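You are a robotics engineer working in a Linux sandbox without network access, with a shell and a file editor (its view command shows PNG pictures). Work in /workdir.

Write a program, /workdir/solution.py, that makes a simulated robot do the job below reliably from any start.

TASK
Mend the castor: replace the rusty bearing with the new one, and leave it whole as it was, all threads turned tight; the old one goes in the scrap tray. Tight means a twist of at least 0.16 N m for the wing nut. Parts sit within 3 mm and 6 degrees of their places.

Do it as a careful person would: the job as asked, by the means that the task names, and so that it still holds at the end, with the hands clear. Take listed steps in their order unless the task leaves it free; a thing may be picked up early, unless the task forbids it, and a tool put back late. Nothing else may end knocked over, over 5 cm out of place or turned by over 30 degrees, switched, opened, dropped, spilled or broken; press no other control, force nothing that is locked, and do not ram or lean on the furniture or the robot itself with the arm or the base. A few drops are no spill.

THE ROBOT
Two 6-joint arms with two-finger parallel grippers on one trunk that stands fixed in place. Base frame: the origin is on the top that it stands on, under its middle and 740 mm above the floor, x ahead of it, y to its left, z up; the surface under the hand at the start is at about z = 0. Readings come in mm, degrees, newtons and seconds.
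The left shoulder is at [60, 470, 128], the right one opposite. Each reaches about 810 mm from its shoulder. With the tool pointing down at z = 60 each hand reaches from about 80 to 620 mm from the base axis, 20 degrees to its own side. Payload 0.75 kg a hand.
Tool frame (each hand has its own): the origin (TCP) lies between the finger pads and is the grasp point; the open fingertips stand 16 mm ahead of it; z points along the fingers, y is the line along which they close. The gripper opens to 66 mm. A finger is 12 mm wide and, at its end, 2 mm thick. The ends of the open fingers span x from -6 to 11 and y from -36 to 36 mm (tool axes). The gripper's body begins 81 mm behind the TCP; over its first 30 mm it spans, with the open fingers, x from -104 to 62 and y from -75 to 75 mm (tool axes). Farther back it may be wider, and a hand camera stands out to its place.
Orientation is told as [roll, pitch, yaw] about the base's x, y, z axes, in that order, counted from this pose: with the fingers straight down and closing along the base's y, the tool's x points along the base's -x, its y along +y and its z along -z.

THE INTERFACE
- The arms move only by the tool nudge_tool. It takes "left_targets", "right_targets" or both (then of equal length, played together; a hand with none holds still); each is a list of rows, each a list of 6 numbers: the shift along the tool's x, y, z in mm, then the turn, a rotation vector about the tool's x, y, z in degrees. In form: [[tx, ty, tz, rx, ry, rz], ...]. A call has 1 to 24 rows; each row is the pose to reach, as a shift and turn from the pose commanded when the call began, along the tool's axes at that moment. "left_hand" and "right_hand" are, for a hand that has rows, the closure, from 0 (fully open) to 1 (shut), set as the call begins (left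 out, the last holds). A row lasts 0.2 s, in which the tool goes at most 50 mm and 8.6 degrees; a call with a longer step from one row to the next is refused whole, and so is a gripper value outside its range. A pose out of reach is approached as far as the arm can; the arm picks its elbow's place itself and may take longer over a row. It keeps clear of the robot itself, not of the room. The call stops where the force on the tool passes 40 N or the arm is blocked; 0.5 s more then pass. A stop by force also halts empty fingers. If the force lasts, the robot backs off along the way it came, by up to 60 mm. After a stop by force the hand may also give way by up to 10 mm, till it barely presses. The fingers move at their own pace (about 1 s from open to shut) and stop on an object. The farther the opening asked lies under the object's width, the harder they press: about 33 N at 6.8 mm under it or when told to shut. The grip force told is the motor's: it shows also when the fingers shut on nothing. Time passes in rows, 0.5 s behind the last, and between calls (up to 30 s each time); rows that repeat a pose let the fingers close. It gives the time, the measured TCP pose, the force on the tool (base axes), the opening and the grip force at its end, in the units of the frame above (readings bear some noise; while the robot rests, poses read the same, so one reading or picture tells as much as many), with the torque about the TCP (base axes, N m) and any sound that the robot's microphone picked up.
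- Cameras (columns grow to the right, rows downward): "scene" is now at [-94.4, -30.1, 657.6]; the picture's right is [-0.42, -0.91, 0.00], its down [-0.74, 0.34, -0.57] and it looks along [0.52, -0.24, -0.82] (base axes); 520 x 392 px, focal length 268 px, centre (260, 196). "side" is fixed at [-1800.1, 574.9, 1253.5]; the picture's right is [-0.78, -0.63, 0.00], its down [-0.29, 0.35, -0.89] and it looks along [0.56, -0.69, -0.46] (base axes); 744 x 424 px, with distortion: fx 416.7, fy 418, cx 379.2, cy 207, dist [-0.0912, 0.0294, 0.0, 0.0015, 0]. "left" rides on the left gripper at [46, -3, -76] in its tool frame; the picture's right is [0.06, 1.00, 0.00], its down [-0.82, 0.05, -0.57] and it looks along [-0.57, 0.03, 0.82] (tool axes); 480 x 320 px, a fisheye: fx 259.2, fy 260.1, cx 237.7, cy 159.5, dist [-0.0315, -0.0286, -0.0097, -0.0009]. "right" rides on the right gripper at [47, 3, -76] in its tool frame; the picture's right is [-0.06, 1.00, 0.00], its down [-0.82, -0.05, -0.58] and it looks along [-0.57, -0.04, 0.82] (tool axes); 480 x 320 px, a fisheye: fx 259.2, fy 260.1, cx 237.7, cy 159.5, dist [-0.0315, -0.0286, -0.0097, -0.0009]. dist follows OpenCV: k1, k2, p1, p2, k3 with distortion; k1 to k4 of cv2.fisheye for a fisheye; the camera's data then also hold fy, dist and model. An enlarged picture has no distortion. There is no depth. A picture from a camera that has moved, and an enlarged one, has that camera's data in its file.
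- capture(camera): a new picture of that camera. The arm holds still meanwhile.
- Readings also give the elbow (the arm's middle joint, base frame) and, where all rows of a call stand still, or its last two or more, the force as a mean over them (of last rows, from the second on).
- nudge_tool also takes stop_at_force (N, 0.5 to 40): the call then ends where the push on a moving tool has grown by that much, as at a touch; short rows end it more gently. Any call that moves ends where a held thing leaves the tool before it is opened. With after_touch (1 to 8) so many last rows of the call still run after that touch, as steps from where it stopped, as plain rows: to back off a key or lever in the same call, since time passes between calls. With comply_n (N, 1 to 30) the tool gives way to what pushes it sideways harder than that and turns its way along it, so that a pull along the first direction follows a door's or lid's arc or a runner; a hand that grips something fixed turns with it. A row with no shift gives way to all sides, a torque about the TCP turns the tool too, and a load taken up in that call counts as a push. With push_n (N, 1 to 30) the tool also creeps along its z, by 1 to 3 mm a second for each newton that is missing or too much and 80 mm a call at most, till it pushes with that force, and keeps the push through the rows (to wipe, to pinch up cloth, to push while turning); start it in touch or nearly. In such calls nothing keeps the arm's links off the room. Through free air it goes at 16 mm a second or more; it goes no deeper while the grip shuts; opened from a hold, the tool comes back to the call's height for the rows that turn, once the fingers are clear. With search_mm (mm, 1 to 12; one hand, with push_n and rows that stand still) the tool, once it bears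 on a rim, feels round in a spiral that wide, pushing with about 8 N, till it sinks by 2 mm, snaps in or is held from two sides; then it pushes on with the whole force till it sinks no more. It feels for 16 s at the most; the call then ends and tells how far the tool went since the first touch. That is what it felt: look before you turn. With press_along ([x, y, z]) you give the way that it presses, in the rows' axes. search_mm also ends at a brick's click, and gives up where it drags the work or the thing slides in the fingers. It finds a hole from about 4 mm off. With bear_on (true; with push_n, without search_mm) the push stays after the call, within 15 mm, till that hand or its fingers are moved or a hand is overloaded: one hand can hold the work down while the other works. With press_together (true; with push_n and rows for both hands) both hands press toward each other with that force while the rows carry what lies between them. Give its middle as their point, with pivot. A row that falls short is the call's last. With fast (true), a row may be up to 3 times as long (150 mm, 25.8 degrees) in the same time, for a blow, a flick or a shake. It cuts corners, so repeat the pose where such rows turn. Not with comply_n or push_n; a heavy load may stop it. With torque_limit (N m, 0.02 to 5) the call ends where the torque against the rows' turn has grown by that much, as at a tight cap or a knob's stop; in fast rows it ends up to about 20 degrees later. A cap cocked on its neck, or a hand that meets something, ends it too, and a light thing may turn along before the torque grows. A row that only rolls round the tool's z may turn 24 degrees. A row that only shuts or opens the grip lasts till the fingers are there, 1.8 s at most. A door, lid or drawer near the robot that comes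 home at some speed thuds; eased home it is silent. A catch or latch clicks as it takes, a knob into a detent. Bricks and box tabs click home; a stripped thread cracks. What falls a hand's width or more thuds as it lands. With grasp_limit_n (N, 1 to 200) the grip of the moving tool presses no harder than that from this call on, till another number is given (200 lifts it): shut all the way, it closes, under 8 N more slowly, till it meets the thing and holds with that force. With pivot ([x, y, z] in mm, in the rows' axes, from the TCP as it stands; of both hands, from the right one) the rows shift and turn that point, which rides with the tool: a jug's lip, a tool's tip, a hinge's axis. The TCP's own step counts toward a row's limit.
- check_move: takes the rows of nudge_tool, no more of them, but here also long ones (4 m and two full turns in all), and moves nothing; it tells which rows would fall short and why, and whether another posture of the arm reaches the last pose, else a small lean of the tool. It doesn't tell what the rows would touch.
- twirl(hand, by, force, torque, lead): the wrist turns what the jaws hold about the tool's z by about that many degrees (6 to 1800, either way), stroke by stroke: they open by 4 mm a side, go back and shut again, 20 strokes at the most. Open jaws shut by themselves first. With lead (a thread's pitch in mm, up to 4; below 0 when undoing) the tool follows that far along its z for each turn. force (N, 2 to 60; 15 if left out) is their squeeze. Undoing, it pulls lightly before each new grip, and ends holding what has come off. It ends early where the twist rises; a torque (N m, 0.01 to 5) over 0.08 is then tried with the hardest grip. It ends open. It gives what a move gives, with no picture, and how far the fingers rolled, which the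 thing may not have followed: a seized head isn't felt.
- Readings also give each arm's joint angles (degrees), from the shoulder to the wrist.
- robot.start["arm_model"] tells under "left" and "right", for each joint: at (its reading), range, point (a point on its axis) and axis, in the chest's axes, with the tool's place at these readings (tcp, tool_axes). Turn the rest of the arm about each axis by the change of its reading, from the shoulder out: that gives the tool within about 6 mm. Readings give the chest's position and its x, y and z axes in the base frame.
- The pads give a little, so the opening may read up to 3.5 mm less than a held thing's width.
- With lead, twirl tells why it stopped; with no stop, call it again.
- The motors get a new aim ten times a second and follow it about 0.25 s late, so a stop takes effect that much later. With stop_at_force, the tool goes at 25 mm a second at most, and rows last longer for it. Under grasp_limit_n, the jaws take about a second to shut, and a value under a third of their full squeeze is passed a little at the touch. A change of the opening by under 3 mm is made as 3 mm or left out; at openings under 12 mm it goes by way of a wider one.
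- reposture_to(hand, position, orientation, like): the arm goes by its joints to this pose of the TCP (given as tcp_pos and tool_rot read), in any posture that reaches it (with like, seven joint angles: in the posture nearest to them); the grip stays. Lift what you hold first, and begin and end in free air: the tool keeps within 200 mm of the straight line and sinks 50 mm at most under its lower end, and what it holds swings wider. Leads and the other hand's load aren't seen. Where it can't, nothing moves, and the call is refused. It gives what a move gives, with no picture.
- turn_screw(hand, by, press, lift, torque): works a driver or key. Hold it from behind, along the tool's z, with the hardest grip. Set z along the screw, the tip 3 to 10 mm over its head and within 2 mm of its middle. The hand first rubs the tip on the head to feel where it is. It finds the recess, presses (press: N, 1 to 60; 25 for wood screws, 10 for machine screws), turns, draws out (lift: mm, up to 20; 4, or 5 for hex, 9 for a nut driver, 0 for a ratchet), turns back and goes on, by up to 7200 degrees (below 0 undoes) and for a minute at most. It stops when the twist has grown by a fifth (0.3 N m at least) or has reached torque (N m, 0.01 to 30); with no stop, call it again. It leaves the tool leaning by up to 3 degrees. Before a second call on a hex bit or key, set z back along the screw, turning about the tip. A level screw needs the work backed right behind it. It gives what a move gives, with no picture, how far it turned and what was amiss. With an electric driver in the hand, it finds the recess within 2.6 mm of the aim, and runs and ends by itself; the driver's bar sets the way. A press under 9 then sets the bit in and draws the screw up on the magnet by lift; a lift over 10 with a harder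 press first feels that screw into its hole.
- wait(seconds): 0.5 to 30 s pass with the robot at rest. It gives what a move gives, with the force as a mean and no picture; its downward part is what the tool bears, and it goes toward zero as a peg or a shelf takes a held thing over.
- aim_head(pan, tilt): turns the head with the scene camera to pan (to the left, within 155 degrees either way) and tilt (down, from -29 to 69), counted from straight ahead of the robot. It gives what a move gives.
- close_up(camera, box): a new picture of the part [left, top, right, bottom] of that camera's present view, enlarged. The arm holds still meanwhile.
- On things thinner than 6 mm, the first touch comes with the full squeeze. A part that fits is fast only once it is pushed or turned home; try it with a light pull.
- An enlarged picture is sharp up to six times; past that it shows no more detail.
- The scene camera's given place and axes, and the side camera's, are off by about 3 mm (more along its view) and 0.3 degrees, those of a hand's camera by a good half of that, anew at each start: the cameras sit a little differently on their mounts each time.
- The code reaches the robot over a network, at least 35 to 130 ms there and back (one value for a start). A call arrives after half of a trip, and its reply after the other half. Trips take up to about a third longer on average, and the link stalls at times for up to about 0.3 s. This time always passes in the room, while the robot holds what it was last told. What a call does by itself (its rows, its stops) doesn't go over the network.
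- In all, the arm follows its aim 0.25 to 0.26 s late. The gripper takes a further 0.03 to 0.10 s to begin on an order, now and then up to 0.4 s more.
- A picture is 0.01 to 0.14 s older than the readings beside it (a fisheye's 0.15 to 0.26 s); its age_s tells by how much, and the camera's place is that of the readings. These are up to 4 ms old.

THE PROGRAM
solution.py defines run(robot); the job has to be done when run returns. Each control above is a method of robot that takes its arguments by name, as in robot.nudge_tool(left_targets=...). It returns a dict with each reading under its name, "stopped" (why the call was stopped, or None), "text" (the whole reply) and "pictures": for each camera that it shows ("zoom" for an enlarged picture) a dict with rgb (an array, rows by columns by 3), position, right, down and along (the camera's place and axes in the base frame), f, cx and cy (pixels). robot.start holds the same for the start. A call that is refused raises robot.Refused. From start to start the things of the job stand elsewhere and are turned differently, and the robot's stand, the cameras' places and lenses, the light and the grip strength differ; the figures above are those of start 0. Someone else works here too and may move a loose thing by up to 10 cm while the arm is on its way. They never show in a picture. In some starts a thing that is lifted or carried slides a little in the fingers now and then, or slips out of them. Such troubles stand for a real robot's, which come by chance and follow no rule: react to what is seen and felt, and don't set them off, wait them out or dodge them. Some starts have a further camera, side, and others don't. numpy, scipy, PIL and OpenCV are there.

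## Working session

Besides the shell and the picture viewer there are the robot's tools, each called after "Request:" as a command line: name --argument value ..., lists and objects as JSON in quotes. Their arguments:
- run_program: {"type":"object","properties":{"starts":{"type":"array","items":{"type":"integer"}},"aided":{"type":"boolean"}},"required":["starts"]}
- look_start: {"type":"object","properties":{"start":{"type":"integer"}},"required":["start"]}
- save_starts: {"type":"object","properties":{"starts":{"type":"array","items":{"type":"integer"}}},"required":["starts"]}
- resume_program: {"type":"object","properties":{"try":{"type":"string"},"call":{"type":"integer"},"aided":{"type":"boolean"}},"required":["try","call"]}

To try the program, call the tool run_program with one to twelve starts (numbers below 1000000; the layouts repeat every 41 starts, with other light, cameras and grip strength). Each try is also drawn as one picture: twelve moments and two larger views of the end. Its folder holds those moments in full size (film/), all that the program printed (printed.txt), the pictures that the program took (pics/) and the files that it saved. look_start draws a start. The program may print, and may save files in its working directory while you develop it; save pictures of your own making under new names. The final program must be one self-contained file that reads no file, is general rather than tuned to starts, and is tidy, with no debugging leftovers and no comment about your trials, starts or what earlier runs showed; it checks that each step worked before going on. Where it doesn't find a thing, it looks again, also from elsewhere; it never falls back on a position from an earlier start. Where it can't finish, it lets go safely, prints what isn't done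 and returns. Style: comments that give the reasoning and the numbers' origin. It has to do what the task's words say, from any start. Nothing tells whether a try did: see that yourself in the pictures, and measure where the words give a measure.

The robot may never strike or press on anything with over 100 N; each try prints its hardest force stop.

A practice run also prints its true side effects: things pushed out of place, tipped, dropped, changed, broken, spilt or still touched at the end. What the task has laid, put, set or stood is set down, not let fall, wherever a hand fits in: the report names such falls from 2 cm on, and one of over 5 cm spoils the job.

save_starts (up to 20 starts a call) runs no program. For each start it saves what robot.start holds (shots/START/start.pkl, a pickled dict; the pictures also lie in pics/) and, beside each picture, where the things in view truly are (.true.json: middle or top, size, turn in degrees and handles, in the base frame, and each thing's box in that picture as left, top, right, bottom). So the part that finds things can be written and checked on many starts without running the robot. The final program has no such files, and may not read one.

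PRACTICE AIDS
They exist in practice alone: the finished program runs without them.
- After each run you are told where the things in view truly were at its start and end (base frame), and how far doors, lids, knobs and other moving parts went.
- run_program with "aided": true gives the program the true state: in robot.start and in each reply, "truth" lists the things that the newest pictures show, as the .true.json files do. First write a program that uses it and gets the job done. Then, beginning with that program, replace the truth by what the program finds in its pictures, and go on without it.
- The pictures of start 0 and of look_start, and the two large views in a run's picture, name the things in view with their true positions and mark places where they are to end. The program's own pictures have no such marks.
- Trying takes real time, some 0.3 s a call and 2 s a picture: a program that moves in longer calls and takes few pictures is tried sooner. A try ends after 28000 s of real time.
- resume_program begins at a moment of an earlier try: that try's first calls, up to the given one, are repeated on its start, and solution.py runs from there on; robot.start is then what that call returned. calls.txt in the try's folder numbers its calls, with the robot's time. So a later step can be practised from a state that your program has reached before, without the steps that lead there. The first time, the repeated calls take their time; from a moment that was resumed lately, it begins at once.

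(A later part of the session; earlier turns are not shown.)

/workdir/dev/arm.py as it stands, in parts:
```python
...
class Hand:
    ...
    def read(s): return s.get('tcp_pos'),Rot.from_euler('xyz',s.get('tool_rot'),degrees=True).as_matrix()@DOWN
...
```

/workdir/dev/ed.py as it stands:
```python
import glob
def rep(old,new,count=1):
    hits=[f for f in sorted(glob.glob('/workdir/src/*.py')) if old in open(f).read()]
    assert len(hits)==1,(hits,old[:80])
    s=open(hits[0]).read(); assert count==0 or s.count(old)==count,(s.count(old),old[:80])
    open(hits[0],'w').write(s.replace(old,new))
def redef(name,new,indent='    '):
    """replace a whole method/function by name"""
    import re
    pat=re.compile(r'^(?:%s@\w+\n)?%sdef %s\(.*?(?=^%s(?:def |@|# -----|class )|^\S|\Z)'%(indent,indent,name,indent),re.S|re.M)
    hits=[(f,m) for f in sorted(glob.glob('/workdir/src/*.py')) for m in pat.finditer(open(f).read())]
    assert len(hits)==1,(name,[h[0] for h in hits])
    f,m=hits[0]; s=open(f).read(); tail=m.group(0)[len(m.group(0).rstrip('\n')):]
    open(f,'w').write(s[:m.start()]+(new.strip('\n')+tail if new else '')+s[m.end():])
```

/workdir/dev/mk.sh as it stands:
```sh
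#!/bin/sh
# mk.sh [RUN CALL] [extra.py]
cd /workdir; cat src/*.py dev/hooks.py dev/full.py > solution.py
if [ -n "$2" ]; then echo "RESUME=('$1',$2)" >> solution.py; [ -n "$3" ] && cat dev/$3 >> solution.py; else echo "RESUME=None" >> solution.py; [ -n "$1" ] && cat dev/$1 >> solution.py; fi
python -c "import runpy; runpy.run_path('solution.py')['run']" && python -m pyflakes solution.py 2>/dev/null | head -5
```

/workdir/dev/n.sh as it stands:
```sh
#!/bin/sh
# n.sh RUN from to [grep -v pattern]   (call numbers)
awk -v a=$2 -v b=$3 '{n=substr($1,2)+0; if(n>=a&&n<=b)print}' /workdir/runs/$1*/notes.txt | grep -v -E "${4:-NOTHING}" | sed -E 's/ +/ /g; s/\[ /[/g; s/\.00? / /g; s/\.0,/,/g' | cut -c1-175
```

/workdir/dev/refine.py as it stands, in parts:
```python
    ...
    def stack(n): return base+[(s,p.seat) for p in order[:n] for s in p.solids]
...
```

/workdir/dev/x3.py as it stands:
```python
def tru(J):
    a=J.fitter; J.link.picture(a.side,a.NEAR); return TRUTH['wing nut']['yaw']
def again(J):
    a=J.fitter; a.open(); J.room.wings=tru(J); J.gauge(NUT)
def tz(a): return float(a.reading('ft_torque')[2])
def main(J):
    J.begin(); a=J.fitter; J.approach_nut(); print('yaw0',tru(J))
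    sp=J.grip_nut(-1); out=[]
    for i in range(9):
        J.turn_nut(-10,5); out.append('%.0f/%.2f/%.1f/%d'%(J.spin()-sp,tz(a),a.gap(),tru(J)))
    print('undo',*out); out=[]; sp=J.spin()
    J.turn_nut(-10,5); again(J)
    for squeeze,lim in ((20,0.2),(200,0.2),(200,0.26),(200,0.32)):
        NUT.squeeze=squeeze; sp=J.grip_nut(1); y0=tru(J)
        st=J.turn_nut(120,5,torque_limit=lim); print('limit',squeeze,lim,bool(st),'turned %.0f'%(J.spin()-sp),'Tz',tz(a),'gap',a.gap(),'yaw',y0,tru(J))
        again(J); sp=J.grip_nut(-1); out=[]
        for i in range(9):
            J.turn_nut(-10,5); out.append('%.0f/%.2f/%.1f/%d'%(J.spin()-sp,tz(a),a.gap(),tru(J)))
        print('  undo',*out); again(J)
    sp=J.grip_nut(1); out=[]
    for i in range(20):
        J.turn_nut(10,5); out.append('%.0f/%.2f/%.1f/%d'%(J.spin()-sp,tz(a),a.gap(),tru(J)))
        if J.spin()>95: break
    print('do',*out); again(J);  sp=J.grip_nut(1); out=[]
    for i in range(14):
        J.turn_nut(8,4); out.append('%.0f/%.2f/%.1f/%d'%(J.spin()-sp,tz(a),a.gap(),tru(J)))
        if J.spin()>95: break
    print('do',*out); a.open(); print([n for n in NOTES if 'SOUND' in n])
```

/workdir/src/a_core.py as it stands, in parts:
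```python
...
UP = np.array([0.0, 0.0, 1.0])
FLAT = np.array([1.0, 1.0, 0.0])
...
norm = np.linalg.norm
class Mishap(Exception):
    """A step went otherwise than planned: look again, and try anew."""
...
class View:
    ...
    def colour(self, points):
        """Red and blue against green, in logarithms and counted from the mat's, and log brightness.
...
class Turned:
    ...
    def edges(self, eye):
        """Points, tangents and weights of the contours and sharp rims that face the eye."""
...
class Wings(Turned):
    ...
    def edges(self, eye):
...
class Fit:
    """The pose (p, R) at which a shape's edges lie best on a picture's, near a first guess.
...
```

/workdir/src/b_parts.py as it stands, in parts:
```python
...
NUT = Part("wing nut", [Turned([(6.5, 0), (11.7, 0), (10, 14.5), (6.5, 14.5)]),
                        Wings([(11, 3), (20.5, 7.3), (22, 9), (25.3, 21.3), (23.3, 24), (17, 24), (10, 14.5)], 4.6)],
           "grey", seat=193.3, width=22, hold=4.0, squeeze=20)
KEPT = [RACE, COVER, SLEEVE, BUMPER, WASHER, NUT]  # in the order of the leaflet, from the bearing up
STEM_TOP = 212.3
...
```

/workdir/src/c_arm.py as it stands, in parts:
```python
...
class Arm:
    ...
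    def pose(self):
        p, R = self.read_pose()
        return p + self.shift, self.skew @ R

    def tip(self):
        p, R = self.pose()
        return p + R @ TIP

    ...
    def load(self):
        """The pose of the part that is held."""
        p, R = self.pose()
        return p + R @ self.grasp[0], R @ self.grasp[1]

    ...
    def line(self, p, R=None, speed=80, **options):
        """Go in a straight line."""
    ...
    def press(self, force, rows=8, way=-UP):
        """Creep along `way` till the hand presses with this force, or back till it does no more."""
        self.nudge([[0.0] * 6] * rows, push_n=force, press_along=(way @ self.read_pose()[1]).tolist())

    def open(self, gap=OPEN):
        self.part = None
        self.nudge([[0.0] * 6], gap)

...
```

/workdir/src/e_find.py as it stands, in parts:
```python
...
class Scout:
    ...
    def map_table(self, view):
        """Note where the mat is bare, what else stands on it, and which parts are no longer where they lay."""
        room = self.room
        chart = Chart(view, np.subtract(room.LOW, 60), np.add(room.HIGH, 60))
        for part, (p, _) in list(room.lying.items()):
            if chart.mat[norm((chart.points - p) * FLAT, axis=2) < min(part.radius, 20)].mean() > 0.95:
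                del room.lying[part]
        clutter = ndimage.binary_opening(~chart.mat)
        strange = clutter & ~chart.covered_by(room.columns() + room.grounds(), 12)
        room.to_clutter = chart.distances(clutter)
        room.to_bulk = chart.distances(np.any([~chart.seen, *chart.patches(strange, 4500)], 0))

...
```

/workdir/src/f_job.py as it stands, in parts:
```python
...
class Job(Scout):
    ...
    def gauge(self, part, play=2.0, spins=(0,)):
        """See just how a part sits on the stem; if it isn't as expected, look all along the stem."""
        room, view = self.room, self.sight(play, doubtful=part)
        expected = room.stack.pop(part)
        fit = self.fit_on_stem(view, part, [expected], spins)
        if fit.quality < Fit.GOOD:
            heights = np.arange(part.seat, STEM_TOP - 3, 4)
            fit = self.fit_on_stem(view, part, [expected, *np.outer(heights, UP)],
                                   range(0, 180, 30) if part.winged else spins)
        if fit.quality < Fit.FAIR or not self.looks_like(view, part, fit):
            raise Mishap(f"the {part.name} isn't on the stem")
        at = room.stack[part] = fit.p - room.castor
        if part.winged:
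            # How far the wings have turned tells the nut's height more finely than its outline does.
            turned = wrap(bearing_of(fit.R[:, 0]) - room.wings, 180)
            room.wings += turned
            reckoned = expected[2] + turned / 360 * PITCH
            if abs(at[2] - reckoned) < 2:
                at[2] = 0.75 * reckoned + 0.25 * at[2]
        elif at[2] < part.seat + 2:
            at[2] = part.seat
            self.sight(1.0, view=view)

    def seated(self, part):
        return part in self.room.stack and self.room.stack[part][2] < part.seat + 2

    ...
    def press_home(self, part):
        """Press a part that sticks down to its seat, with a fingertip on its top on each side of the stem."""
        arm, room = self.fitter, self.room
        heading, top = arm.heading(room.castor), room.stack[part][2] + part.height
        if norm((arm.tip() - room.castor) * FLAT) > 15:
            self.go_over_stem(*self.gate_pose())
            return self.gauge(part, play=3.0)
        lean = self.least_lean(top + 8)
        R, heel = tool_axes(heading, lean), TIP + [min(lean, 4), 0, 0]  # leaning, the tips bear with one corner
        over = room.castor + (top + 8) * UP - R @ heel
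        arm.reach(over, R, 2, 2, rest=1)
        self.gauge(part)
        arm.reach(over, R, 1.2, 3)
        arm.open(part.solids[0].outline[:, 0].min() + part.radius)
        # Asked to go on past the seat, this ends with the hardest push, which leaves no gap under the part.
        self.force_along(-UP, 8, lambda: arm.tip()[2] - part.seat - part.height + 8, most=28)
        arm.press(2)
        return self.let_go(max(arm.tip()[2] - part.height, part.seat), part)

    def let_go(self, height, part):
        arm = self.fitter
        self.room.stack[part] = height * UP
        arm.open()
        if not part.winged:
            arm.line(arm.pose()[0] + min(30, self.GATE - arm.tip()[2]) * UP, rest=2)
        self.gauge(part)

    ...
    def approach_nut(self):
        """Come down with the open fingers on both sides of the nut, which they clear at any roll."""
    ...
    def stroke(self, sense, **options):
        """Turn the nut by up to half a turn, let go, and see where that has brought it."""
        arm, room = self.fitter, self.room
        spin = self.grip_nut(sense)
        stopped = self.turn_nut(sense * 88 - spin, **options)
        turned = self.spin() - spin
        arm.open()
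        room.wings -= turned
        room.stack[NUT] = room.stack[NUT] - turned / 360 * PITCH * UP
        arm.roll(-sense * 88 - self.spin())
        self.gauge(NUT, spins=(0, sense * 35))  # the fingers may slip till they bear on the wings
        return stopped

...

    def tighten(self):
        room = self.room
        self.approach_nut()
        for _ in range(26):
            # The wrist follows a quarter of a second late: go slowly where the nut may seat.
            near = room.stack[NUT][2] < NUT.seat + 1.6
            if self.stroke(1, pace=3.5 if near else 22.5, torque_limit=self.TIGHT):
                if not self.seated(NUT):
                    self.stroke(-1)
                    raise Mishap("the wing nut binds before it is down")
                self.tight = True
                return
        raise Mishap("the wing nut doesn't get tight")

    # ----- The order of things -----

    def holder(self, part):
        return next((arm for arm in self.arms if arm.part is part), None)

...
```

```bash
cd /workdir; dev/n.sh 045 1 77 'colour|identify|turn_nut|fit' | cut -c1-130 | tail -42; cd dev; python - <<'E'
s=open('x3.py').read()
s=s.replace("def tz(a)","def again(J):\n    a=J.fitter; a.open(); J.room.wings=tru(J); J.gauge(NUT)\ndef tz(a)")
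s=s.replace("a.open(); J.room.wings=tru(J);","again(J);").replace("a.open(); J.room.wings=tru(J)\n","again(J)\n").replace("a=J.fitter; again(J); J.gauge(NUT)","a=J.fitter; a.open(); J.room.wings=tru(J); J.gauge(NUT)")
s=s.replace("((20,0.1),(20,0.2),(200,0.1),(200,0.2))","((20,0.2),(200,0.2),(200,0.26),(200,0.32))")
open('x3.py','w').write(s)
E
./mk.sh x3.py; head -12 x3.py
```

```text
[1] l swing<travel 11 tip [239.3 376.9 305.8] F [4. 0. 6.] Tz -0.13 gap 65.90 j7 0 
[2] r swing<travel 11 tip [237.9 -376.7 306.1] F [3. 3. 6.] Tz -0.12 gap 65.90 j7 0 
[8] r swing<travel 4 tip [239.6 -375.8 303.6] F [-3. -1. -3.] Tz -0.05 gap 65.90 j7 -0 
[9] r open<use 1 tip [239.6 -375.8 303.7] F [-2. -1. -2.] Tz -0.06 gap 65.90 j7 -0 
[11] r swing<travel 17 tip [267.9 -99.7 236.2] F [-4. -9. -6.] Tz 0.06 gap 65.90 j7 0 
[12] shift r [2.9 -4.2 -0.5] [1. 0.6 0. ]
[13] r swing<travel 10 tip [303.9 -32.1 241.5] F [-6. -13. -8.] Tz 0.10 gap 65.90 j7 1 
[14] shift r [1.8 -3.2 -0.1] [1. 0.7 -0. ]
[15] r line<reach 7 tip [302.7 -33.3 194.9] F [-8. -13. -6.] Tz -0.12 gap 65.90 j7 0 
[16] r trim<reach 4 tip [304.3 -34.5 197.8] F [-0. 0. -1.] Tz 0.07 gap 65.90 j7 0 
[17] r trim<reach 4 tip [301.8 -38. 199.5] F [-4. -5. -3.] Tz 0.10 gap 65.90 j7 0 
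[18] shift r [1.9 -3.2 -0.5] [0.8 0.3 0. ]
[20] r roll<grip_nut 2 tip [303.5 -39. 199.1] F [-8. -13. -7.] Tz -0.13 gap 65.90 j7 -29 
[21] r trim<reach 4 tip [305.1 -36.3 197.8] F [0. 0. 2.] Tz -0.10 gap 65.90 j7 -30 
[22] r take<grip_nut 1 tip [303.9 -36.1 197.9] F [3. 7. 7.] Tz -0.04 gap 22 j7 -30 
[42] r open<main 1 tip [305.2 -33.3 199.1] F [3. 5. 3.] Tz -0.01 gap 65.90 j7 -130 
[44] r roll<grip_nut 10 tip [300.5 -32.5 197.3] F [-5. -8. -3.] Tz 0.15 gap 65.90 j7 74 
[45] r take<grip_nut 1 tip [300.2 -33.2 195.6] F [-4. -7. 0.] Tz 0.14 gap 22.30 j7 75 
[48] STOP stopped in row 6 (right hand): the torque grew by the amount asked; the commanded pose is now the measured one
[50] r open<main 1 tip [304.8 -27.6 194.6] F [6. 10. 6.] Tz 0 gap 65.90 j7 160 
[52] r roll<grip_nut 10 tip [304.9 -35.9 194.8] F [-2. -5. -2.] Tz -0.13 gap 65.90 j7 -43 
[53] r trim<reach 4 tip [304.7 -36.9 196.6] F [-5. -8. -6.] Tz -0.07 gap 65.90 j7 -44 
[54] r take<grip_nut 1 tip [304.3 -36.6 199. ] F [8. 14. 10.] Tz -0.01 gap 22 j7 -44 
[73] r open<main 1 tip [305.8 -33.3 199.3] F [5. 9. 5.] Tz 0.02 gap 65.90 j7 -134 
[75] r roll<grip_nut 10 tip [299.6 -32.3 200.6] F [-2. -3. -2.] Tz 0.07 gap 65.90 j7 68 
[76] r trim<reach 4 tip [300.7 -33.5 196.4] F [0. 3. 3.] Tz 0.11 gap 65.90 j7 69 
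[77] r take<grip_nut 1 tip [300. -34.1 193.7] F [-7. -12. -1.] Tz 0.09 gap 33.50 j7 69 
[77] !! MISHAP the fingers are 34 mm apart on the wing nut take<grip_nut<main<run

def tru(J):
    a=J.fitter; J.link.picture(a.side,a.NEAR); return TRUTH['wing nut']['yaw']
def again(J):
    a=J.fitter; a.open(); J.room.wings=tru(J); J.gauge(NUT)
def tz(a): return float(a.reading('ft_torque')[2])
def main(J):
    J.begin(); a=J.fitter; J.approach_nut(); print('yaw0',tru(J))
    sp=J.grip_nut(-1); out=[]
    for i in range(9):
        J.turn_nut(-10,5); out.append('%.0f/%.2f/%.1f/%d'%(J.spin()-sp,tz(a),a.gap(),tru(J)))
    print('undo',*out); out=[]; sp=J.spin()
```

Request:
run_program --starts '[0]' --aided true

```text
start 0: the program ran to its end; ended at 191 s after 212 calls; force stops 0; side effects: castor nut is still touched; picture: runs/046_start0/film.png
truly, at the start (base frame, mm): new bearing middle [234.0, -193.0, 5.0], turned 34.0 degrees; top race middle [300.0, -30.0, 141.0], turned -90.0 degrees; dust cover middle [300.0, -30.0, 151.0], turned -90.0 degrees; steel sleeve middle [300.0, -30.0, 172.0], turned -90.0 degrees; red bumper middle [300.0, -30.0, 168.0], turned -90.0 degrees; thick washer middle [300.0, -30.0, 190.0], turned -90.0 degrees; wing nut middle [300.0, -30.0, 206.0], turned -90.0 degrees; rusty bearing middle [300.0, -30.0, 133.0], turned -90.0 degrees; castor scrap top [280.0, -330.0, 4.0], turned -90.0 degrees; figure nine tile middle [270.0, 485.0, 29.0], turned -90.0 degrees; figure one tile middle [355.0, 485.0, 29.0], turned -90.0 degrees; letter o tile middle [270.0, 415.0, 29.0], turned -90.0 degrees; letter i tile middle [270.0, 555.0, 29.0], turned -90.0 degrees; letter y tile middle [185.0, 485.0, 29.0], turned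 -90.0 degrees; tile stand middle [270.0, 485.0, 8.0], turned -90.0 degrees; rupee tile middle [185.0, 415.0, 29.0], turned -90.0 degrees
truly, at the end (base frame, mm): new bearing middle [234.0, -193.0, 5.0], turned 34.0 degrees; top race middle [300.0, -30.0, 141.0], turned -90.0 degrees; dust cover middle [300.0, -30.0, 151.0], turned -90.0 degrees; red bumper middle [300.0, -30.0, 168.0], turned -90.0 degrees; thick washer middle [299.0, -30.0, 190.0], turned -108.0 degrees; wing nut middle [300.0, -30.0, 206.0], turned -90.0 degrees; rusty bearing middle [300.0, -30.0, 133.0], turned -90.0 degrees; castor scrap top [280.0, -330.0, 4.0], turned -90.0 degrees; letter o tile middle [270.0, 415.0, 29.0], turned -90.0 degrees; rupee tile middle [185.0, 415.0, 29.0], turned -90.0 degrees; figure nine tile middle [270.0, 485.0, 29.0], turned -90.0 degrees; letter y tile middle [185.0, 485.0, 29.0], turned -90.0 degrees; tile stand middle [270.0, 485.0, 8.0], turned -90.0 degrees; figure one tile middle [355.0, 485.0, 29.0], turned -90.0 degrees; letter i tile middle [270.0, 555.0, 29.0], turned -90.0 degrees; letter p tile middle [185.0, 555.0, 29.0], turned -90.0 degrees
 torque grew by the amount asked; the commanded pose is now the measured one
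limit 20 0.2 True turned 106 Tz -0.22 gap 22.0 yaw -23.0 -90.0
  undo -10/-0.18/22.0/-90 -20/-0.08/20.5/-90 -29/-0.45/20.9/-86 -39/-0.34/20.9/-76 -50/-0.23/20.9/-66 -60/-0.19/20.9/-56 -69/-0.21/20.9/-46 -80/-0.19/20.9/-36 -90/-0.20/20.5/-25
   [87] stopped: stopped in row 10 (right hand): the torque grew by the amount asked; the commanded pose is now the measured one
limit 200 0.2 True turned 102 Tz -0.05 gap 21.2 yaw -25.0 -90.0
  undo -10/-0.06/21.2/-90 -20/-0.23/20.5/-90 -30/-0.42/20.2/-86 -40/-0.34/20.5/-76 -50/-0.19/20.5/-66 -60/-0.12/20.2/-56 -70/-0.18/20.2/-46 -80/-0.20/20.2/-35 -90/-0.19/20.2/-26
   [122] stopped: stopped in row 10 (right hand): the torque grew by the amount asked; the commanded pose is now the measured one
limit 200 0.26 True turned 102 Tz -0.01 gap 21.6 yaw -25.0 -90.0
  undo -10/-0.21/21.6/-90 -20/-0.19/20.5/-90 -30/-0.45/20.2/-84 -40/-0.28/20.2/-73 -50/-0.18/20.2/-63 -60/-0.18/20.2/-53 -70/-0.15/20.2/-43 -80/-0.14/20.2/-33 -90/-0.17/20.2/-23
   [157] stopped: stopped in row 10 (right hand): the torque grew by the amount asked; the commanded pose is now the measured one
limit 200 0.32 True turned 105 Tz 0.04 gap 21.6 yaw -23.0 -90.0
  undo -10/-0.23/21.6/-90 -20/-0.22/20.5/-90 -30/-0.44/20.2/-84 -40/-0.37/20.2/-74 -50/-0.18/20.2/-63 -60/-0.16/20.2/-53 -70/-0.15/20.2/-43 -80/-0.16/20.2/-33 -90/-0.17/20.2/-23
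   [212] stopped: stopped in row 2 (right hand): the arm was blocked; the commanded pose is now the measured one
Traceback (most recent call last):
  File "solution.py", line 1597, in <genexpr>
    return any(arm.roll(angle / calls, -angle / calls / 360 * PITCH, pace, **options) for _ in range(calls))
               ~~~~~~~~^^^^^^^^^^^^^^^^^^^^^^^^^^^^^^^^^^^^^^^^^^^^^^^^^^^^^^^^^^^^^^
  File "solution.py", line 714, in roll
    return self.nudge([[0, 0, -rise * i / count, 0, 0, angle * i / count] for i in range(1, count + 1)],
           ~~~~~~~~~~^^^^^^^^^^^^^^^^^^^^^^^^^^^^^^^^^^^^^^^^^^^^^^^^^^^^^^^^^^^^^^^^^^^^^^^^^^^^^^^^^^^
  File "solution.py", line 1752, in _n
    try: return _nudge(s,rows,gap,**k)
                ~~~~~~^^^^^^^^^^^^^^^^
  File "solution.py", line 641, in nudge
    raise Mishap(stopped)
<run_path>.Mishap: stopped in row 2 (right hand): the arm was blocked; the commanded pose is now the measured one
left [('wing nut', 'aside')] calls 212 pics 92 real 312 cpu 10
```

```bash
cd /workdir; dev/n.sh 046 186 212 'colour|identify|fit|shift' | cut -c1-130; grep -a "^do" runs/046*/printed.txt; grep -c SOUND runs/046*/notes.txt; python - <<'E'
import pickle,glob
L=pickle.load(open(glob.glob('/workdir/runs/046*/log.pkl')[0],'rb'))
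print([(r['n'],r['truth']['wing nut']['yaw']) for r in L if r['n']>184])
print(L[-1]['truth']['wing nut'])
E
```

```text
[186] r roll<grip_nut 2 tip [307.3 -34.1 197.9] F [-3. -5. -4.] Tz 0.10 gap 65.90 j7 -98 
[187] r take<grip_nut 1 tip [307.6 -35.1 197.9] F [-6. -12. -2.] Tz 0.02 gap 22 j7 -98 
[188] r roll<turn_nut 2 tip [307.3 -35.6 197.9] F [-6. -12. -2.] Tz 0.15 gap 22 j7 -88 
[190] r roll<turn_nut 2 tip [306.9 -36.1 197.8] F [-6. -12. -2.] Tz 0.15 gap 22 j7 -78 
[192] r roll<turn_nut 2 tip [306.5 -36.6 197.8] F [-6. -12. -1.] Tz 0.16 gap 22 j7 -68 
[194] r roll<turn_nut 2 tip [305.9 -36.9 197.7] F [-2. -7. -1.] Tz 0.16 gap 22 j7 -58 
[196] r roll<turn_nut 2 tip [305.3 -37.1 197.7] F [-6. -13. -2.] Tz 0.25 gap 22 j7 -48 
[198] r roll<turn_nut 2 tip [304.7 -37.1 197.7] F [-3. -5. -0.] Tz 0.29 gap 22 j7 -38 
[200] r roll<turn_nut 2 tip [304.2 -36.3 197.8] F [-8. -15. -5.] Tz 0.15 gap 21.20 j7 -28 
[202] r roll<turn_nut 2 tip [304.1 -35.5 197.8] F [5. 9. 5.] Tz 0.37 gap 20.20 j7 -18 
[204] r roll<turn_nut 2 tip [303.7 -35.5 197.7] F [-1. -5. 0.] Tz 0.46 gap 20.20 j7 -8 
[206] r roll<turn_nut 2 tip [302.6 -36.7 197.5] F [7. 11. 9.] Tz 0.57 gap 20.90 j7 1 
[208] r roll<turn_nut 2 tip [301.9 -37. 197.7] F [2. -2. 0.] Tz 0.83 gap 22.30 j7 11 
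[210] r roll<turn_nut 2 tip [303.1 -35.6 197.9] F [1. -11. -2.] Tz 3.25 gap 23.80 j7 17 
[212] STOP stopped in row 2 (right hand): the arm was blocked; the commanded pose is now the measured one
[212] !! MISHAP stopped in row 2 (right hand): the arm was blocked; the commanded pose is now the measured one roll<turn_nut<main<
[212] r roll<turn_nut 2 tip [303. -35.5 197.8] F [4. 4. 3.] Tz 0.61 gap 23 j7 16 
0
[(185, -23.0), (189, -33.0), (191, -43.0), (193, -53.0), (195, -63.0), (197, -73.0), (199, -78.0), (201, -78.0), (203, -79.0), (205, -88.0), (207, -90.0), (209, -90.0), (211, -90.0)]
{'name': 'wing nut', 'centre': [300.0, -30.0, 206.0], 'size': [51.0, 23.0, 24.0], 'yaw': -90.0, 'tilt': 0, 'foot_top_z': [194.0, 218.0]}
```

```bash
cd /workdir/dev; cat > /tmp/e2.py <<'E'
from ed import *
rep('seat=193.3, width=22, hold=4.0, squeeze=20)','seat=193.3, width=22, hold=6.0, squeeze=20)')
redef('tighten','''
    def tighten(self):
        """Tight is where the twist stops the wrist twice running, and the nut is seen to have stayed put."""
        room, stopped = self.room, False
        self.approach_nut()
        for _ in range(28):
            before, wings = stopped, room.wings
            # The wrist follows a quarter of a second late: go slowly where the nut may seat.
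            near = room.stack[NUT][2] < NUT.seat + 1.8
            stopped = self.stroke(1, pace=4 if near else 22.5, torque_limit=self.TIGHT)
            if before and stopped and abs(room.wings - wings) < 12:
                if not self.seated(NUT):
                    self.stroke(-1)
                    raise Mishap("the wing nut binds before it is down")
                self.tight = True
                return
        raise Mishap("the wing nut doesn't get tight")
''')
rep('''        self.gauge(NUT, spins=(0, sense * 35))  # the fingers may slip till they bear on the wings''',
    '''        self.gauge(NUT, spins=sense * np.array([0, 25, 50]))  # the fingers may slip till they bear on the wings''')
rep('''        arm.press(2)
        return self.let_go(max(arm.tip()[2] - part.height, part.seat), part)
''','''        arm.press(2)
        height = max(arm.tip()[2] - part.height, part.seat)
        arm.line(arm.pose()[0] + 12 * UP)
        return self.let_go(height, part)
''')
rep('''            if chart.mat[norm((chart.points - p) * FLAT, axis=2) < min(part.radius, 20)].mean() > 0.95:
''','''            spot = norm((chart.points - p) * FLAT, axis=2) < part.radius + 10
            # Steel may mirror the mat's hue, but it isn't so evenly bright.
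            if chart.mat[spot].mean() > 0.95 and chart.colour[spot][:, 2].std() < 0.04:
''')
rep('''        if fit.quality < Fit.GOOD:
            heights = np.arange(part.seat, STEM_TOP - 3, 4)
''','''        # The nut mirrors the mat all over, and never shows all its edges.
        if fit.quality < (0.58 if part.winged else Fit.GOOD):
            heights = np.arange(part.seat, STEM_TOP - 3, 4)
''')
E
PYTHONPATH=. python /tmp/e2.py; ./mk.sh
```

```text
(no output)
```

Request:
run_program --starts '[0,11,31,10]' --aided true

```text
start 0: the program ran to its end; ended at 1259 s after 817 calls; force stops 0; side effects: none; picture: runs/047_start0/film.png
truly, at the start (base frame, mm): new bearing middle [234.0, -193.0, 5.0], turned 34.0 degrees; top race middle [300.0, -30.0, 141.0], turned -90.0 degrees; dust cover middle [300.0, -30.0, 151.0], turned -90.0 degrees; steel sleeve middle [300.0, -30.0, 172.0], turned -90.0 degrees; red bumper middle [300.0, -30.0, 168.0], turned -90.0 degrees; thick washer middle [300.0, -30.0, 190.0], turned -90.0 degrees; wing nut middle [300.0, -30.0, 206.0], turned -90.0 degrees; rusty bearing middle [300.0, -30.0, 133.0], turned -90.0 degrees; castor scrap top [280.0, -330.0, 4.0], turned -90.0 degrees; figure nine tile middle [270.0, 485.0, 29.0], turned -90.0 degrees; figure one tile middle [355.0, 485.0, 29.0], turned -90.0 degrees; letter o tile middle [270.0, 415.0, 29.0], turned -90.0 degrees; letter i tile middle [270.0, 555.0, 29.0], turned -90.0 degrees; letter y tile middle [185.0, 485.0, 29.0], turned -90.0 degrees; tile stand middle [270.0, 485.0, 8.0], turned -90.0 degrees; rupee tile middle [185.0, 415.0, 29.0], turned -90.0 degrees
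truly, at the end (base frame, mm): new bearing middle [300.0, -29.0, 133.0], turned 43.0 degrees; top race middle [300.0, -29.0, 141.0], turned -105.0 degrees; dust cover middle [300.0, -29.0, 151.0], turned -88.0 degrees; red bumper middle [301.0, -29.0, 168.0], turned -88.0 degrees; thick washer middle [300.0, -29.0, 190.0], turned -85.0 degrees; wing nut middle [300.0, -30.0, 206.0], turned 58.0 degrees; rusty bearing middle [284.0, -331.0, 9.0], turned -13.0 degrees; castor scrap top [286.0, -331.0, 4.0], turned -90.0 degrees; letter o tile middle [270.0, 415.0, 29.0], turned -90.0 degrees; rupee tile middle [185.0, 415.0, 29.0], turned -90.0 degrees; figure nine tile middle [270.0, 485.0, 29.0], turned -90.0 degrees; letter y tile middle [185.0, 485.0, 29.0], turned -90.0 degrees; scrap tray middle [286.0, -331.0, 14.0], turned -90.0 degrees; tile stand middle [270.0, 485.0, 8.0], turned -90.0 degrees; figure one tile middle [355.0, 485.0, 29.0], turned -90.0 degrees; letter i tile middle [270.0, 555.0, 29.0], turned -90.0 degrees
Putting the wing nut aside: the wing nut is still on its thread
Putting the new bearing on the castor: the new bearing doesn't go on
Putting the new bearing on the castor: the new bearing doesn't go on
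Putting the thick washer on the castor: the thick washer doesn't go on
   [803] stopped: stopped in row 15 (right hand): the torque grew by the amount asked; the commanded pose is now the measured one
   [811] stopped: stopped in row 13 (right hand): the torque grew by the amount asked; the commanded pose is now the measured one
left [] calls 817 pics 152 real 1561 cpu 47

start 11: the program ran to its end; ended at 226 s after 149 calls; force stops 0; side effects: castor nut is still touched; picture: runs/047_start11/film.png
truly, at the start (base frame, mm): new bearing middle [191.0, -237.0, 5.0], turned 100.0 degrees; top race middle [350.0, 20.0, 141.0], turned -90.0 degrees; dust cover middle [350.0, 20.0, 151.0], turned -90.0 degrees; steel sleeve middle [350.0, 20.0, 172.0], turned -90.0 degrees; red bumper middle [350.0, 20.0, 168.0], turned -90.0 degrees; thick washer middle [350.0, 20.0, 190.0], turned -90.0 degrees; wing nut middle [350.0, 20.0, 206.0], turned -90.0 degrees; rusty bearing middle [350.0, 20.0, 133.0], turned -90.0 degrees; castor scrap top [315.0, -187.0, 4.0], turned -175.0 degrees; letter o tile middle [320.0, 465.0, 29.0], turned -90.0 degrees; rupee tile middle [235.0, 465.0, 29.0], turned -90.0 degrees; figure nine tile middle [320.0, 535.0, 29.0], turned -90.0 degrees; letter y tile middle [235.0, 535.0, 29.0], turned -90.0 degrees; figure one tile middle [405.0, 535.0, 29.0], turned -90.0 degrees; letter i tile middle [320.0, 605.0, 29.0], turned -90.0 degrees; tile stand middle [320.0, 535.0, 8.0], turned -90.0 degrees
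truly, at the end (base frame, mm): new bearing middle [191.0, -237.0, 5.0], turned 100.0 degrees; top race middle [350.0, 20.0, 141.0], turned -90.0 degrees; dust cover middle [350.0, 20.0, 151.0], turned -90.0 degrees; steel sleeve middle [350.0, 20.0, 172.0], turned -90.0 degrees; red bumper middle [350.0, 20.0, 168.0], turned -90.0 degrees; thick washer middle [350.0, 20.0, 190.0], turned -88.0 degrees; wing nut middle [349.0, 22.0, 237.0], turned -58.0 degrees; rusty bearing middle [350.0, 20.0, 133.0], turned -90.0 degrees; castor scrap top [315.0, -187.0, 4.0], turned -175.0 degrees; scrap tray middle [315.0, -187.0, 14.0], turned -175.0 degrees; leaflet middle [538.0, -233.0, 133.0], turned -95.0 degrees
   [62] stopped: stopped in row 7 (left hand): the held thing left the tool; the commanded pose is now the measured one
Putting the wing nut aside: the wing nut has left the fingers
Putting the wing nut aside: a straight move would lead out of reach
Putting the wing nut aside: a straight move would lead out of reach
Putting the wing nut aside: a straight move would lead out of reach
Putting the wing nut aside: a straight move would lead out of reach
Putting the wing nut aside: a straight move would lead out of reach
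Putting the wing nut aside: a straight move would lead out of reach
Putting the wing nut aside: a straight move would lead out of reach
Putting the wing nut aside: a straight move would lead out of reach
Putting the wing nut aside: a straight move would lead out of reach
Traceback (most recent call last):
  File "solution.py", line 1827, in run
    main(J)
    ~~~~^^^
  File "solution.py", line 1831, in main
    def main(J): J.mend()
                 ~~~~~~^^
  File "solution.py", line 1731, in mend
    self.persist(lambda: self.is_done(part, goal), lambda: self.advance(part, goal), f"Putting the {part.name} {goal}")
    ~~~~~~~~~~~~^^^^^^^^^^^^^^^^^^^^^^^^^^^^^^^^^^^^^^^^^^^^^^^^^^^^^^^^^^^^^^^^^^^^^^^^^^^^^^^^^^^^^^^^^^^^^^^^^^^^^^^
  File "solution.py", line 1719, in persist
    raise Impasse(f"{what}: {mishap}") from None
<run_path>.Impasse: Putting the wing nut aside: a straight move would lead out of reach
left [('wing nut', 'aside')] calls 149 pics 25 real 250 cpu 13

start 31: the program ran to its end; ended at 599 s after 374 calls; force stops 0; side effects: castor ring old is still touched; picture: runs/047_start31/film.png
truly, at the start (base frame, mm): new bearing middle [436.0, 76.0, 5.0], turned 11.0 degrees; top race middle [350.0, 70.0, 141.0], turned -90.0 degrees; dust cover middle [350.0, 70.0, 151.0], turned -90.0 degrees; steel sleeve middle [350.0, 70.0, 172.0], turned -90.0 degrees; red bumper middle [350.0, 70.0, 168.0], turned -90.0 degrees; thick washer middle [350.0, 70.0, 190.0], turned -90.0 degrees; wing nut middle [350.0, 70.0, 206.0], turned -90.0 degrees; rusty bearing middle [350.0, 70.0, 133.0], turned -90.0 degrees; castor scrap top [290.0, -212.0, 4.0], turned 103.0 degrees; letter o tile middle [320.0, 515.0, 29.0], turned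 -90.0 degrees; rupee tile middle [235.0, 515.0, 29.0], turned -90.0 degrees; figure nine tile middle [320.0, 585.0, 29.0], turned -90.0 degrees; letter y tile middle [235.0, 585.0, 29.0], turned -90.0 degrees; figure one tile middle [405.0, 585.0, 29.0], turned -90.0 degrees; tile stand middle [320.0, 585.0, 8.0], turned -90.0 degrees; letter i tile middle [320.0, 655.0, 29.0], turned -90.0 degrees
truly, at the end (base frame, mm): new bearing middle [436.0, 76.0, 5.0], turned 11.0 degrees; top race middle [224.0, 170.0, 4.0], turned -97.0 degrees; dust cover middle [134.0, 47.0, 6.0], turned -111.0 degrees; steel sleeve middle [149.0, 139.0, 15.0], turned -97.0 degrees; red bumper middle [390.0, 228.0, 11.0], turned -71.0 degrees; thick washer middle [300.0, 202.0, 3.0], turned -82.0 degrees; wing nut middle [223.0, 77.0, 12.0], turned -64.0 degrees; rusty bearing middle [212.0, -26.0, 18.0], turned -164.0 degrees; castor scrap top [290.0, -212.0, 4.0], turned 103.0 degrees; scrap tray middle [290.0, -212.0, 14.0], turned 103.0 degrees; leaflet middle [529.0, -262.0, 133.0], turned -82.0 degrees; green pump head middle [277.0, -660.0, 14.0], turned -90.0 degrees; valve ball middle [410.0, -650.0, 44.0], turned -90.0 degrees
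Putting the rusty bearing in the scrap tray: something is in the way under the rusty bearing
Putting the rusty bearing in the scrap tray: something is in the way under the rusty bearing
Putting the rusty bearing in the scrap tray: something is in the way under the rusty bearing
Putting the rusty bearing in the scrap tray: something is in the way under the rusty bearing
Putting the rusty bearing in the scrap tray: something is in the way under the rusty bearing
Putting the rusty bearing in the scrap tray: something is in the way under the rusty bearing
Putting the rusty bearing in the scrap tray: something is in the way under the rusty bearing
Putting the rusty bearing in the scrap tray: something is in the way under the rusty bearing
Putting the rusty bearing in the scrap tray: something is in the way under the rusty bearing
Putting the rusty bearing in the scrap tray: something is in the way under the rusty bearing
Traceback (most recent call last):
  File "solution.py", line 1827, in run
    main(J)
    ~~~~^^^
  File "solution.py", line 1831, in main
    def main(J): J.mend()
                 ~~~~~~^^
  File "solution.py", line 1731, in mend
    self.persist(lambda: self.is_done(part, goal), lambda: self.advance(part, goal), f"Putting the {part.name} {goal}")
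    ~~~~~~~~~~~~^^^^^^^^^^^^^^^^^^^^^^^^^^^^^^^^^^^^^^^^^^^^^^^^^^^^^^^^^^^^^^^^^^^^^^^^^^^^^^^^^^^^^^^^^^^^^^^^^^^^^^^
  File "solution.py", line 1719, in persist
    raise Impasse(f"{what}: {mishap}") from None
<run_path>.Impasse: Putting the rusty bearing in the scrap tray: something is in the way under the rusty bearing
left [('rusty bearing', 'in the scrap tray')] calls 374 pics 63 real 730 cpu 20

start 10: the program ran to its end; ended at 1001 s after 751 calls; force stops 0; side effects: castor ring is still touched; picture: runs/047_start10/film.png
truly, at the start (base frame, mm): new bearing middle [243.0, 62.0, 5.0], turned -71.0 degrees; top race middle [350.0, 70.0, 141.0], turned -90.0 degrees; dust cover middle [350.0, 70.0, 151.0], turned -90.0 degrees; red bumper middle [350.0, 70.0, 168.0], turned -90.0 degrees; thick washer middle [350.0, 70.0, 190.0], turned -90.0 degrees; wing nut middle [350.0, 70.0, 206.0], turned -90.0 degrees; rusty bearing middle [350.0, 70.0, 133.0], turned -90.0 degrees; castor scrap top [311.0, -158.0, 4.0], turned 107.0 degrees; green pump head middle [277.0, -660.0, 14.0], turned -90.0 degrees; pump spring middle [410.0, -705.0, 34.0], turned -90.0 degrees; leaflet middle [555.0, -249.0, 133.0], turned -85.0 degrees; screw collar middle [290.0, -745.0, 14.0], turned -90.0 degrees; draining block middle [410.0, -735.0, 20.0], turned -90.0 degrees; pump plunger middle [410.0, -760.0, 41.0], turned -90.0 degrees; scrap tray middle [311.0, -158.0, 14.0], turned 107.0 degrees
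truly, at the end (base frame, mm): new bearing middle [353.0, 66.0, 218.0], turned -71.0 degrees; top race middle [464.0, 346.0, 4.0], turned -58.0 degrees; dust cover middle [360.0, 317.0, 6.0], turned -53.0 degrees; steel sleeve middle [135.0, 137.0, 15.0], turned -103.0 degrees; red bumper middle [452.0, 240.0, 11.0], turned -68.0 degrees; thick washer middle [256.0, 193.0, 3.0], turned -93.0 degrees; wing nut middle [350.0, 210.0, 12.0], turned 156.0 degrees; rusty bearing middle [303.0, -163.0, 9.0], turned -157.0 degrees; castor scrap top [304.0, -159.0, 4.0], turned 106.0 degrees; scrap tray middle [304.0, -159.0, 14.0], turned 106.0 degrees; leaflet middle [555.0, -249.0, 133.0], turned -85.0 degrees; green pump head middle [277.0, -660.0, 14.0], turned -90.0 degrees; valve ball middle [410.0, -650.0, 44.0], turned -90.0 degrees
Putting the wing nut aside: the wing nut is still on its thread
Putting the new bearing on the castor: the new bearing doesn't go on
Putting the new bearing on the castor: the new bearing doesn't go on
Putting the new bearing on the castor: the new bearing doesn't go on
Putting the new bearing on the castor: the new bearing doesn't go on
Putting the new bearing on the castor: the new bearing doesn't go on
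Putting the new bearing on the castor: the new bearing doesn't go on
Putting the new bearing on the castor: the new bearing doesn't go on
Putting the new bearing on the castor: the new bearing doesn't go on
Putting the new bearing on the castor: the new bearing doesn't go on
Putting the new bearing on the castor: the new bearing doesn't go on
Traceback (most recent call last):
  File "solution.py", line 1827, in run
    main(J)
    ~~~~^^^
  File "solution.py", line 1831, in main
    def main(J): J.mend()
                 ~~~~~~^^
  File "solution.py", line 1731, in mend
    self.persist(lambda: self.is_done(part, goal), lambda: self.advance(part, goal), f"Putting the {part.name} {goal}")
    ~~~~~~~~~~~~^^^^^^^^^^^^^^^^^^^^^^^^^^^^^^^^^^^^^^^^^^^^^^^^^^^^^^^^^^^^^^^^^^^^^^^^^^^^^^^^^^^^^^^^^^^^^^^^^^^^^^^
  File "solution.py", line 1719, in persist
    raise Impasse(f"{what}: {mishap}") from None
<run_path>.Impasse: Putting the new bearing on the castor: the new bearing doesn't go on
left [('new bearing', 'on the castor')] calls 751 pics 153 real 1259 cpu 34
```

```bash
cd /workdir; sed -i 's#/workdir/runs/$1\*/#/workdir/runs/$1*/#' dev/n.sh; grep -E "STEP|MISHAP" runs/047_start10/notes.txt | cut -c1-110 | sed -n '14,26p'; n=$(grep "new bearing held" runs/047_start10/notes.txt | head -1 | sed 's/\[\([0-9]*\).*/\1/'); dev/n.sh 047_start10 $n $((n+36)) 'colour|identify|shift|swing|trim|fit.*[0-9] sight' | cut -c1-160
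```

```text
[314] == STEP top race held -> aside t 471 cpu 21
[323] == STEP rusty bearing stem -> in the scrap tray t 485 cpu 21
[348] == STEP rusty bearing held -> in the scrap tray t 534 cpu 22
[358] == STEP new bearing lying -> on the castor t 551 cpu 22
[371] == STEP new bearing held -> on the castor t 570 cpu 22
[421] !! MISHAP the new bearing doesn't go on thread_on<put_on<advance<persist
[422] == STEP new bearing held -> on the castor t 632 cpu 24
[453] !! MISHAP the new bearing doesn't go on thread_on<put_on<advance<persist
[454] == STEP new bearing held -> on the castor t 667 cpu 25
[502] !! MISHAP the new bearing doesn't go on thread_on<put_on<advance<persist
[503] == STEP new bearing held -> on the castor t 723 cpu 26
[546] !! MISHAP the new bearing doesn't go on thread_on<put_on<advance<persist
[547] == STEP new bearing held -> on the castor t 773 cpu 27
[371] l line<pick_up 6 tip [249.5 61.7 59.3] F [0. 0. -7.] Tz 0.03 gap 49.40 j7 19 
[371] == STEP new bearing held -> on the castor t 570 cpu 22
[374] fit 62 check_load<sight new bearing q 0.93 moved [0.6 -1. 0.6 -0.7 -0.1 -0. ] p [356.6 71.4 244.4] tilt 0.7 TRUE [351, 72, 249.0] 244 -71 1
[375] l line<reach 6 tip [357.1 69.1 222.5] F [6. -7. 3.] Tz -0.11 gap 49.30 j7 -0 
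[379] fit 63 check_load<sight new bearing q 0.91 moved [0.2 0. -0.2 -0.1 0. 0. ] p [353.7 72.1 216.1] tilt 0.7 TRUE [348, 72, 220.0] 215 -71 1
[384] fit 64 check_load<sight new bearing q 0.93 moved [0.1 0.1 -0.1 0.1 -0. -0. ] p [355.7 70.2 218.9] tilt 0.6 TRUE [351, 70, 223.0] 218 -71 1
[385] l line<thread_on 7 tip [355.3 69. 213.3] F [5. -9. 9.] Tz 0.02 gap 49.40 j7 -0 
[386] fit 65 check_load<sight new bearing q 0.92 moved [-0.3 -0. 0. 0.1 -0. -0. ] p [355.3 69.8 210.8] tilt 1.2 TRUE [351, 70, 214.0] 208 -71 1
[387] l press<thread_on 4 tip [354.9 70. 213.4] F [3. -5. 5.] Tz 0.04 gap 49.30 j7 -0 2
[388] l line<thread_on 3 tip [354.1 71. 216.4] F [-4. 5. -6.] Tz 0.02 gap 49.30 j7 0 
[393] fit 66 check_load<sight new bearing q 0.92 moved [0.2 -0.1 0.2 -0.1 -0. -0. ] p [354.8 70.1 217.4] tilt 1.1 TRUE [350, 69, 220.0] 215 -71 1
[394] l line<thread_on 6 tip [355.1 69.3 214.8] F [1. -0. 14.] Tz -0.04 gap 49.30 j7 -0 
[395] fit 67 check_load<sight new bearing q 0.91 moved [-0.4 0.4 -0.3 -0. -0. 0. ] p [354.7 70.4 212.3] tilt 1.1 TRUE [351, 69, 215.0] 210 -71 0
[396] l press<thread_on 4 tip [354.5 70.1 213.8] F [-4. 8. 2.] Tz -0.02 gap 49.30 j7 -0 2
[397] l line<thread_on 3 tip [354.4 70.2 213.7] F [-8. 9. -11.] Tz -0.07 gap 49.30 j7 -0 
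[402] fit 68 check_load<sight new bearing q 0.89 moved [0.5 -0.4 0.2 0.1 0. 0. ] p [356.1 70.3 221.2] tilt 0.7 TRUE [352, 68, 223.0] 218 -71 1
[407] fit 69 check_load<sight new bearing q 0.89 moved [-0.2 0. -0.1 -0.1 -0.1 -0. ] p [355.1 71.2 218.3] tilt 0.9 TRUE [351, 69, 220.0] 215 -71 2
```

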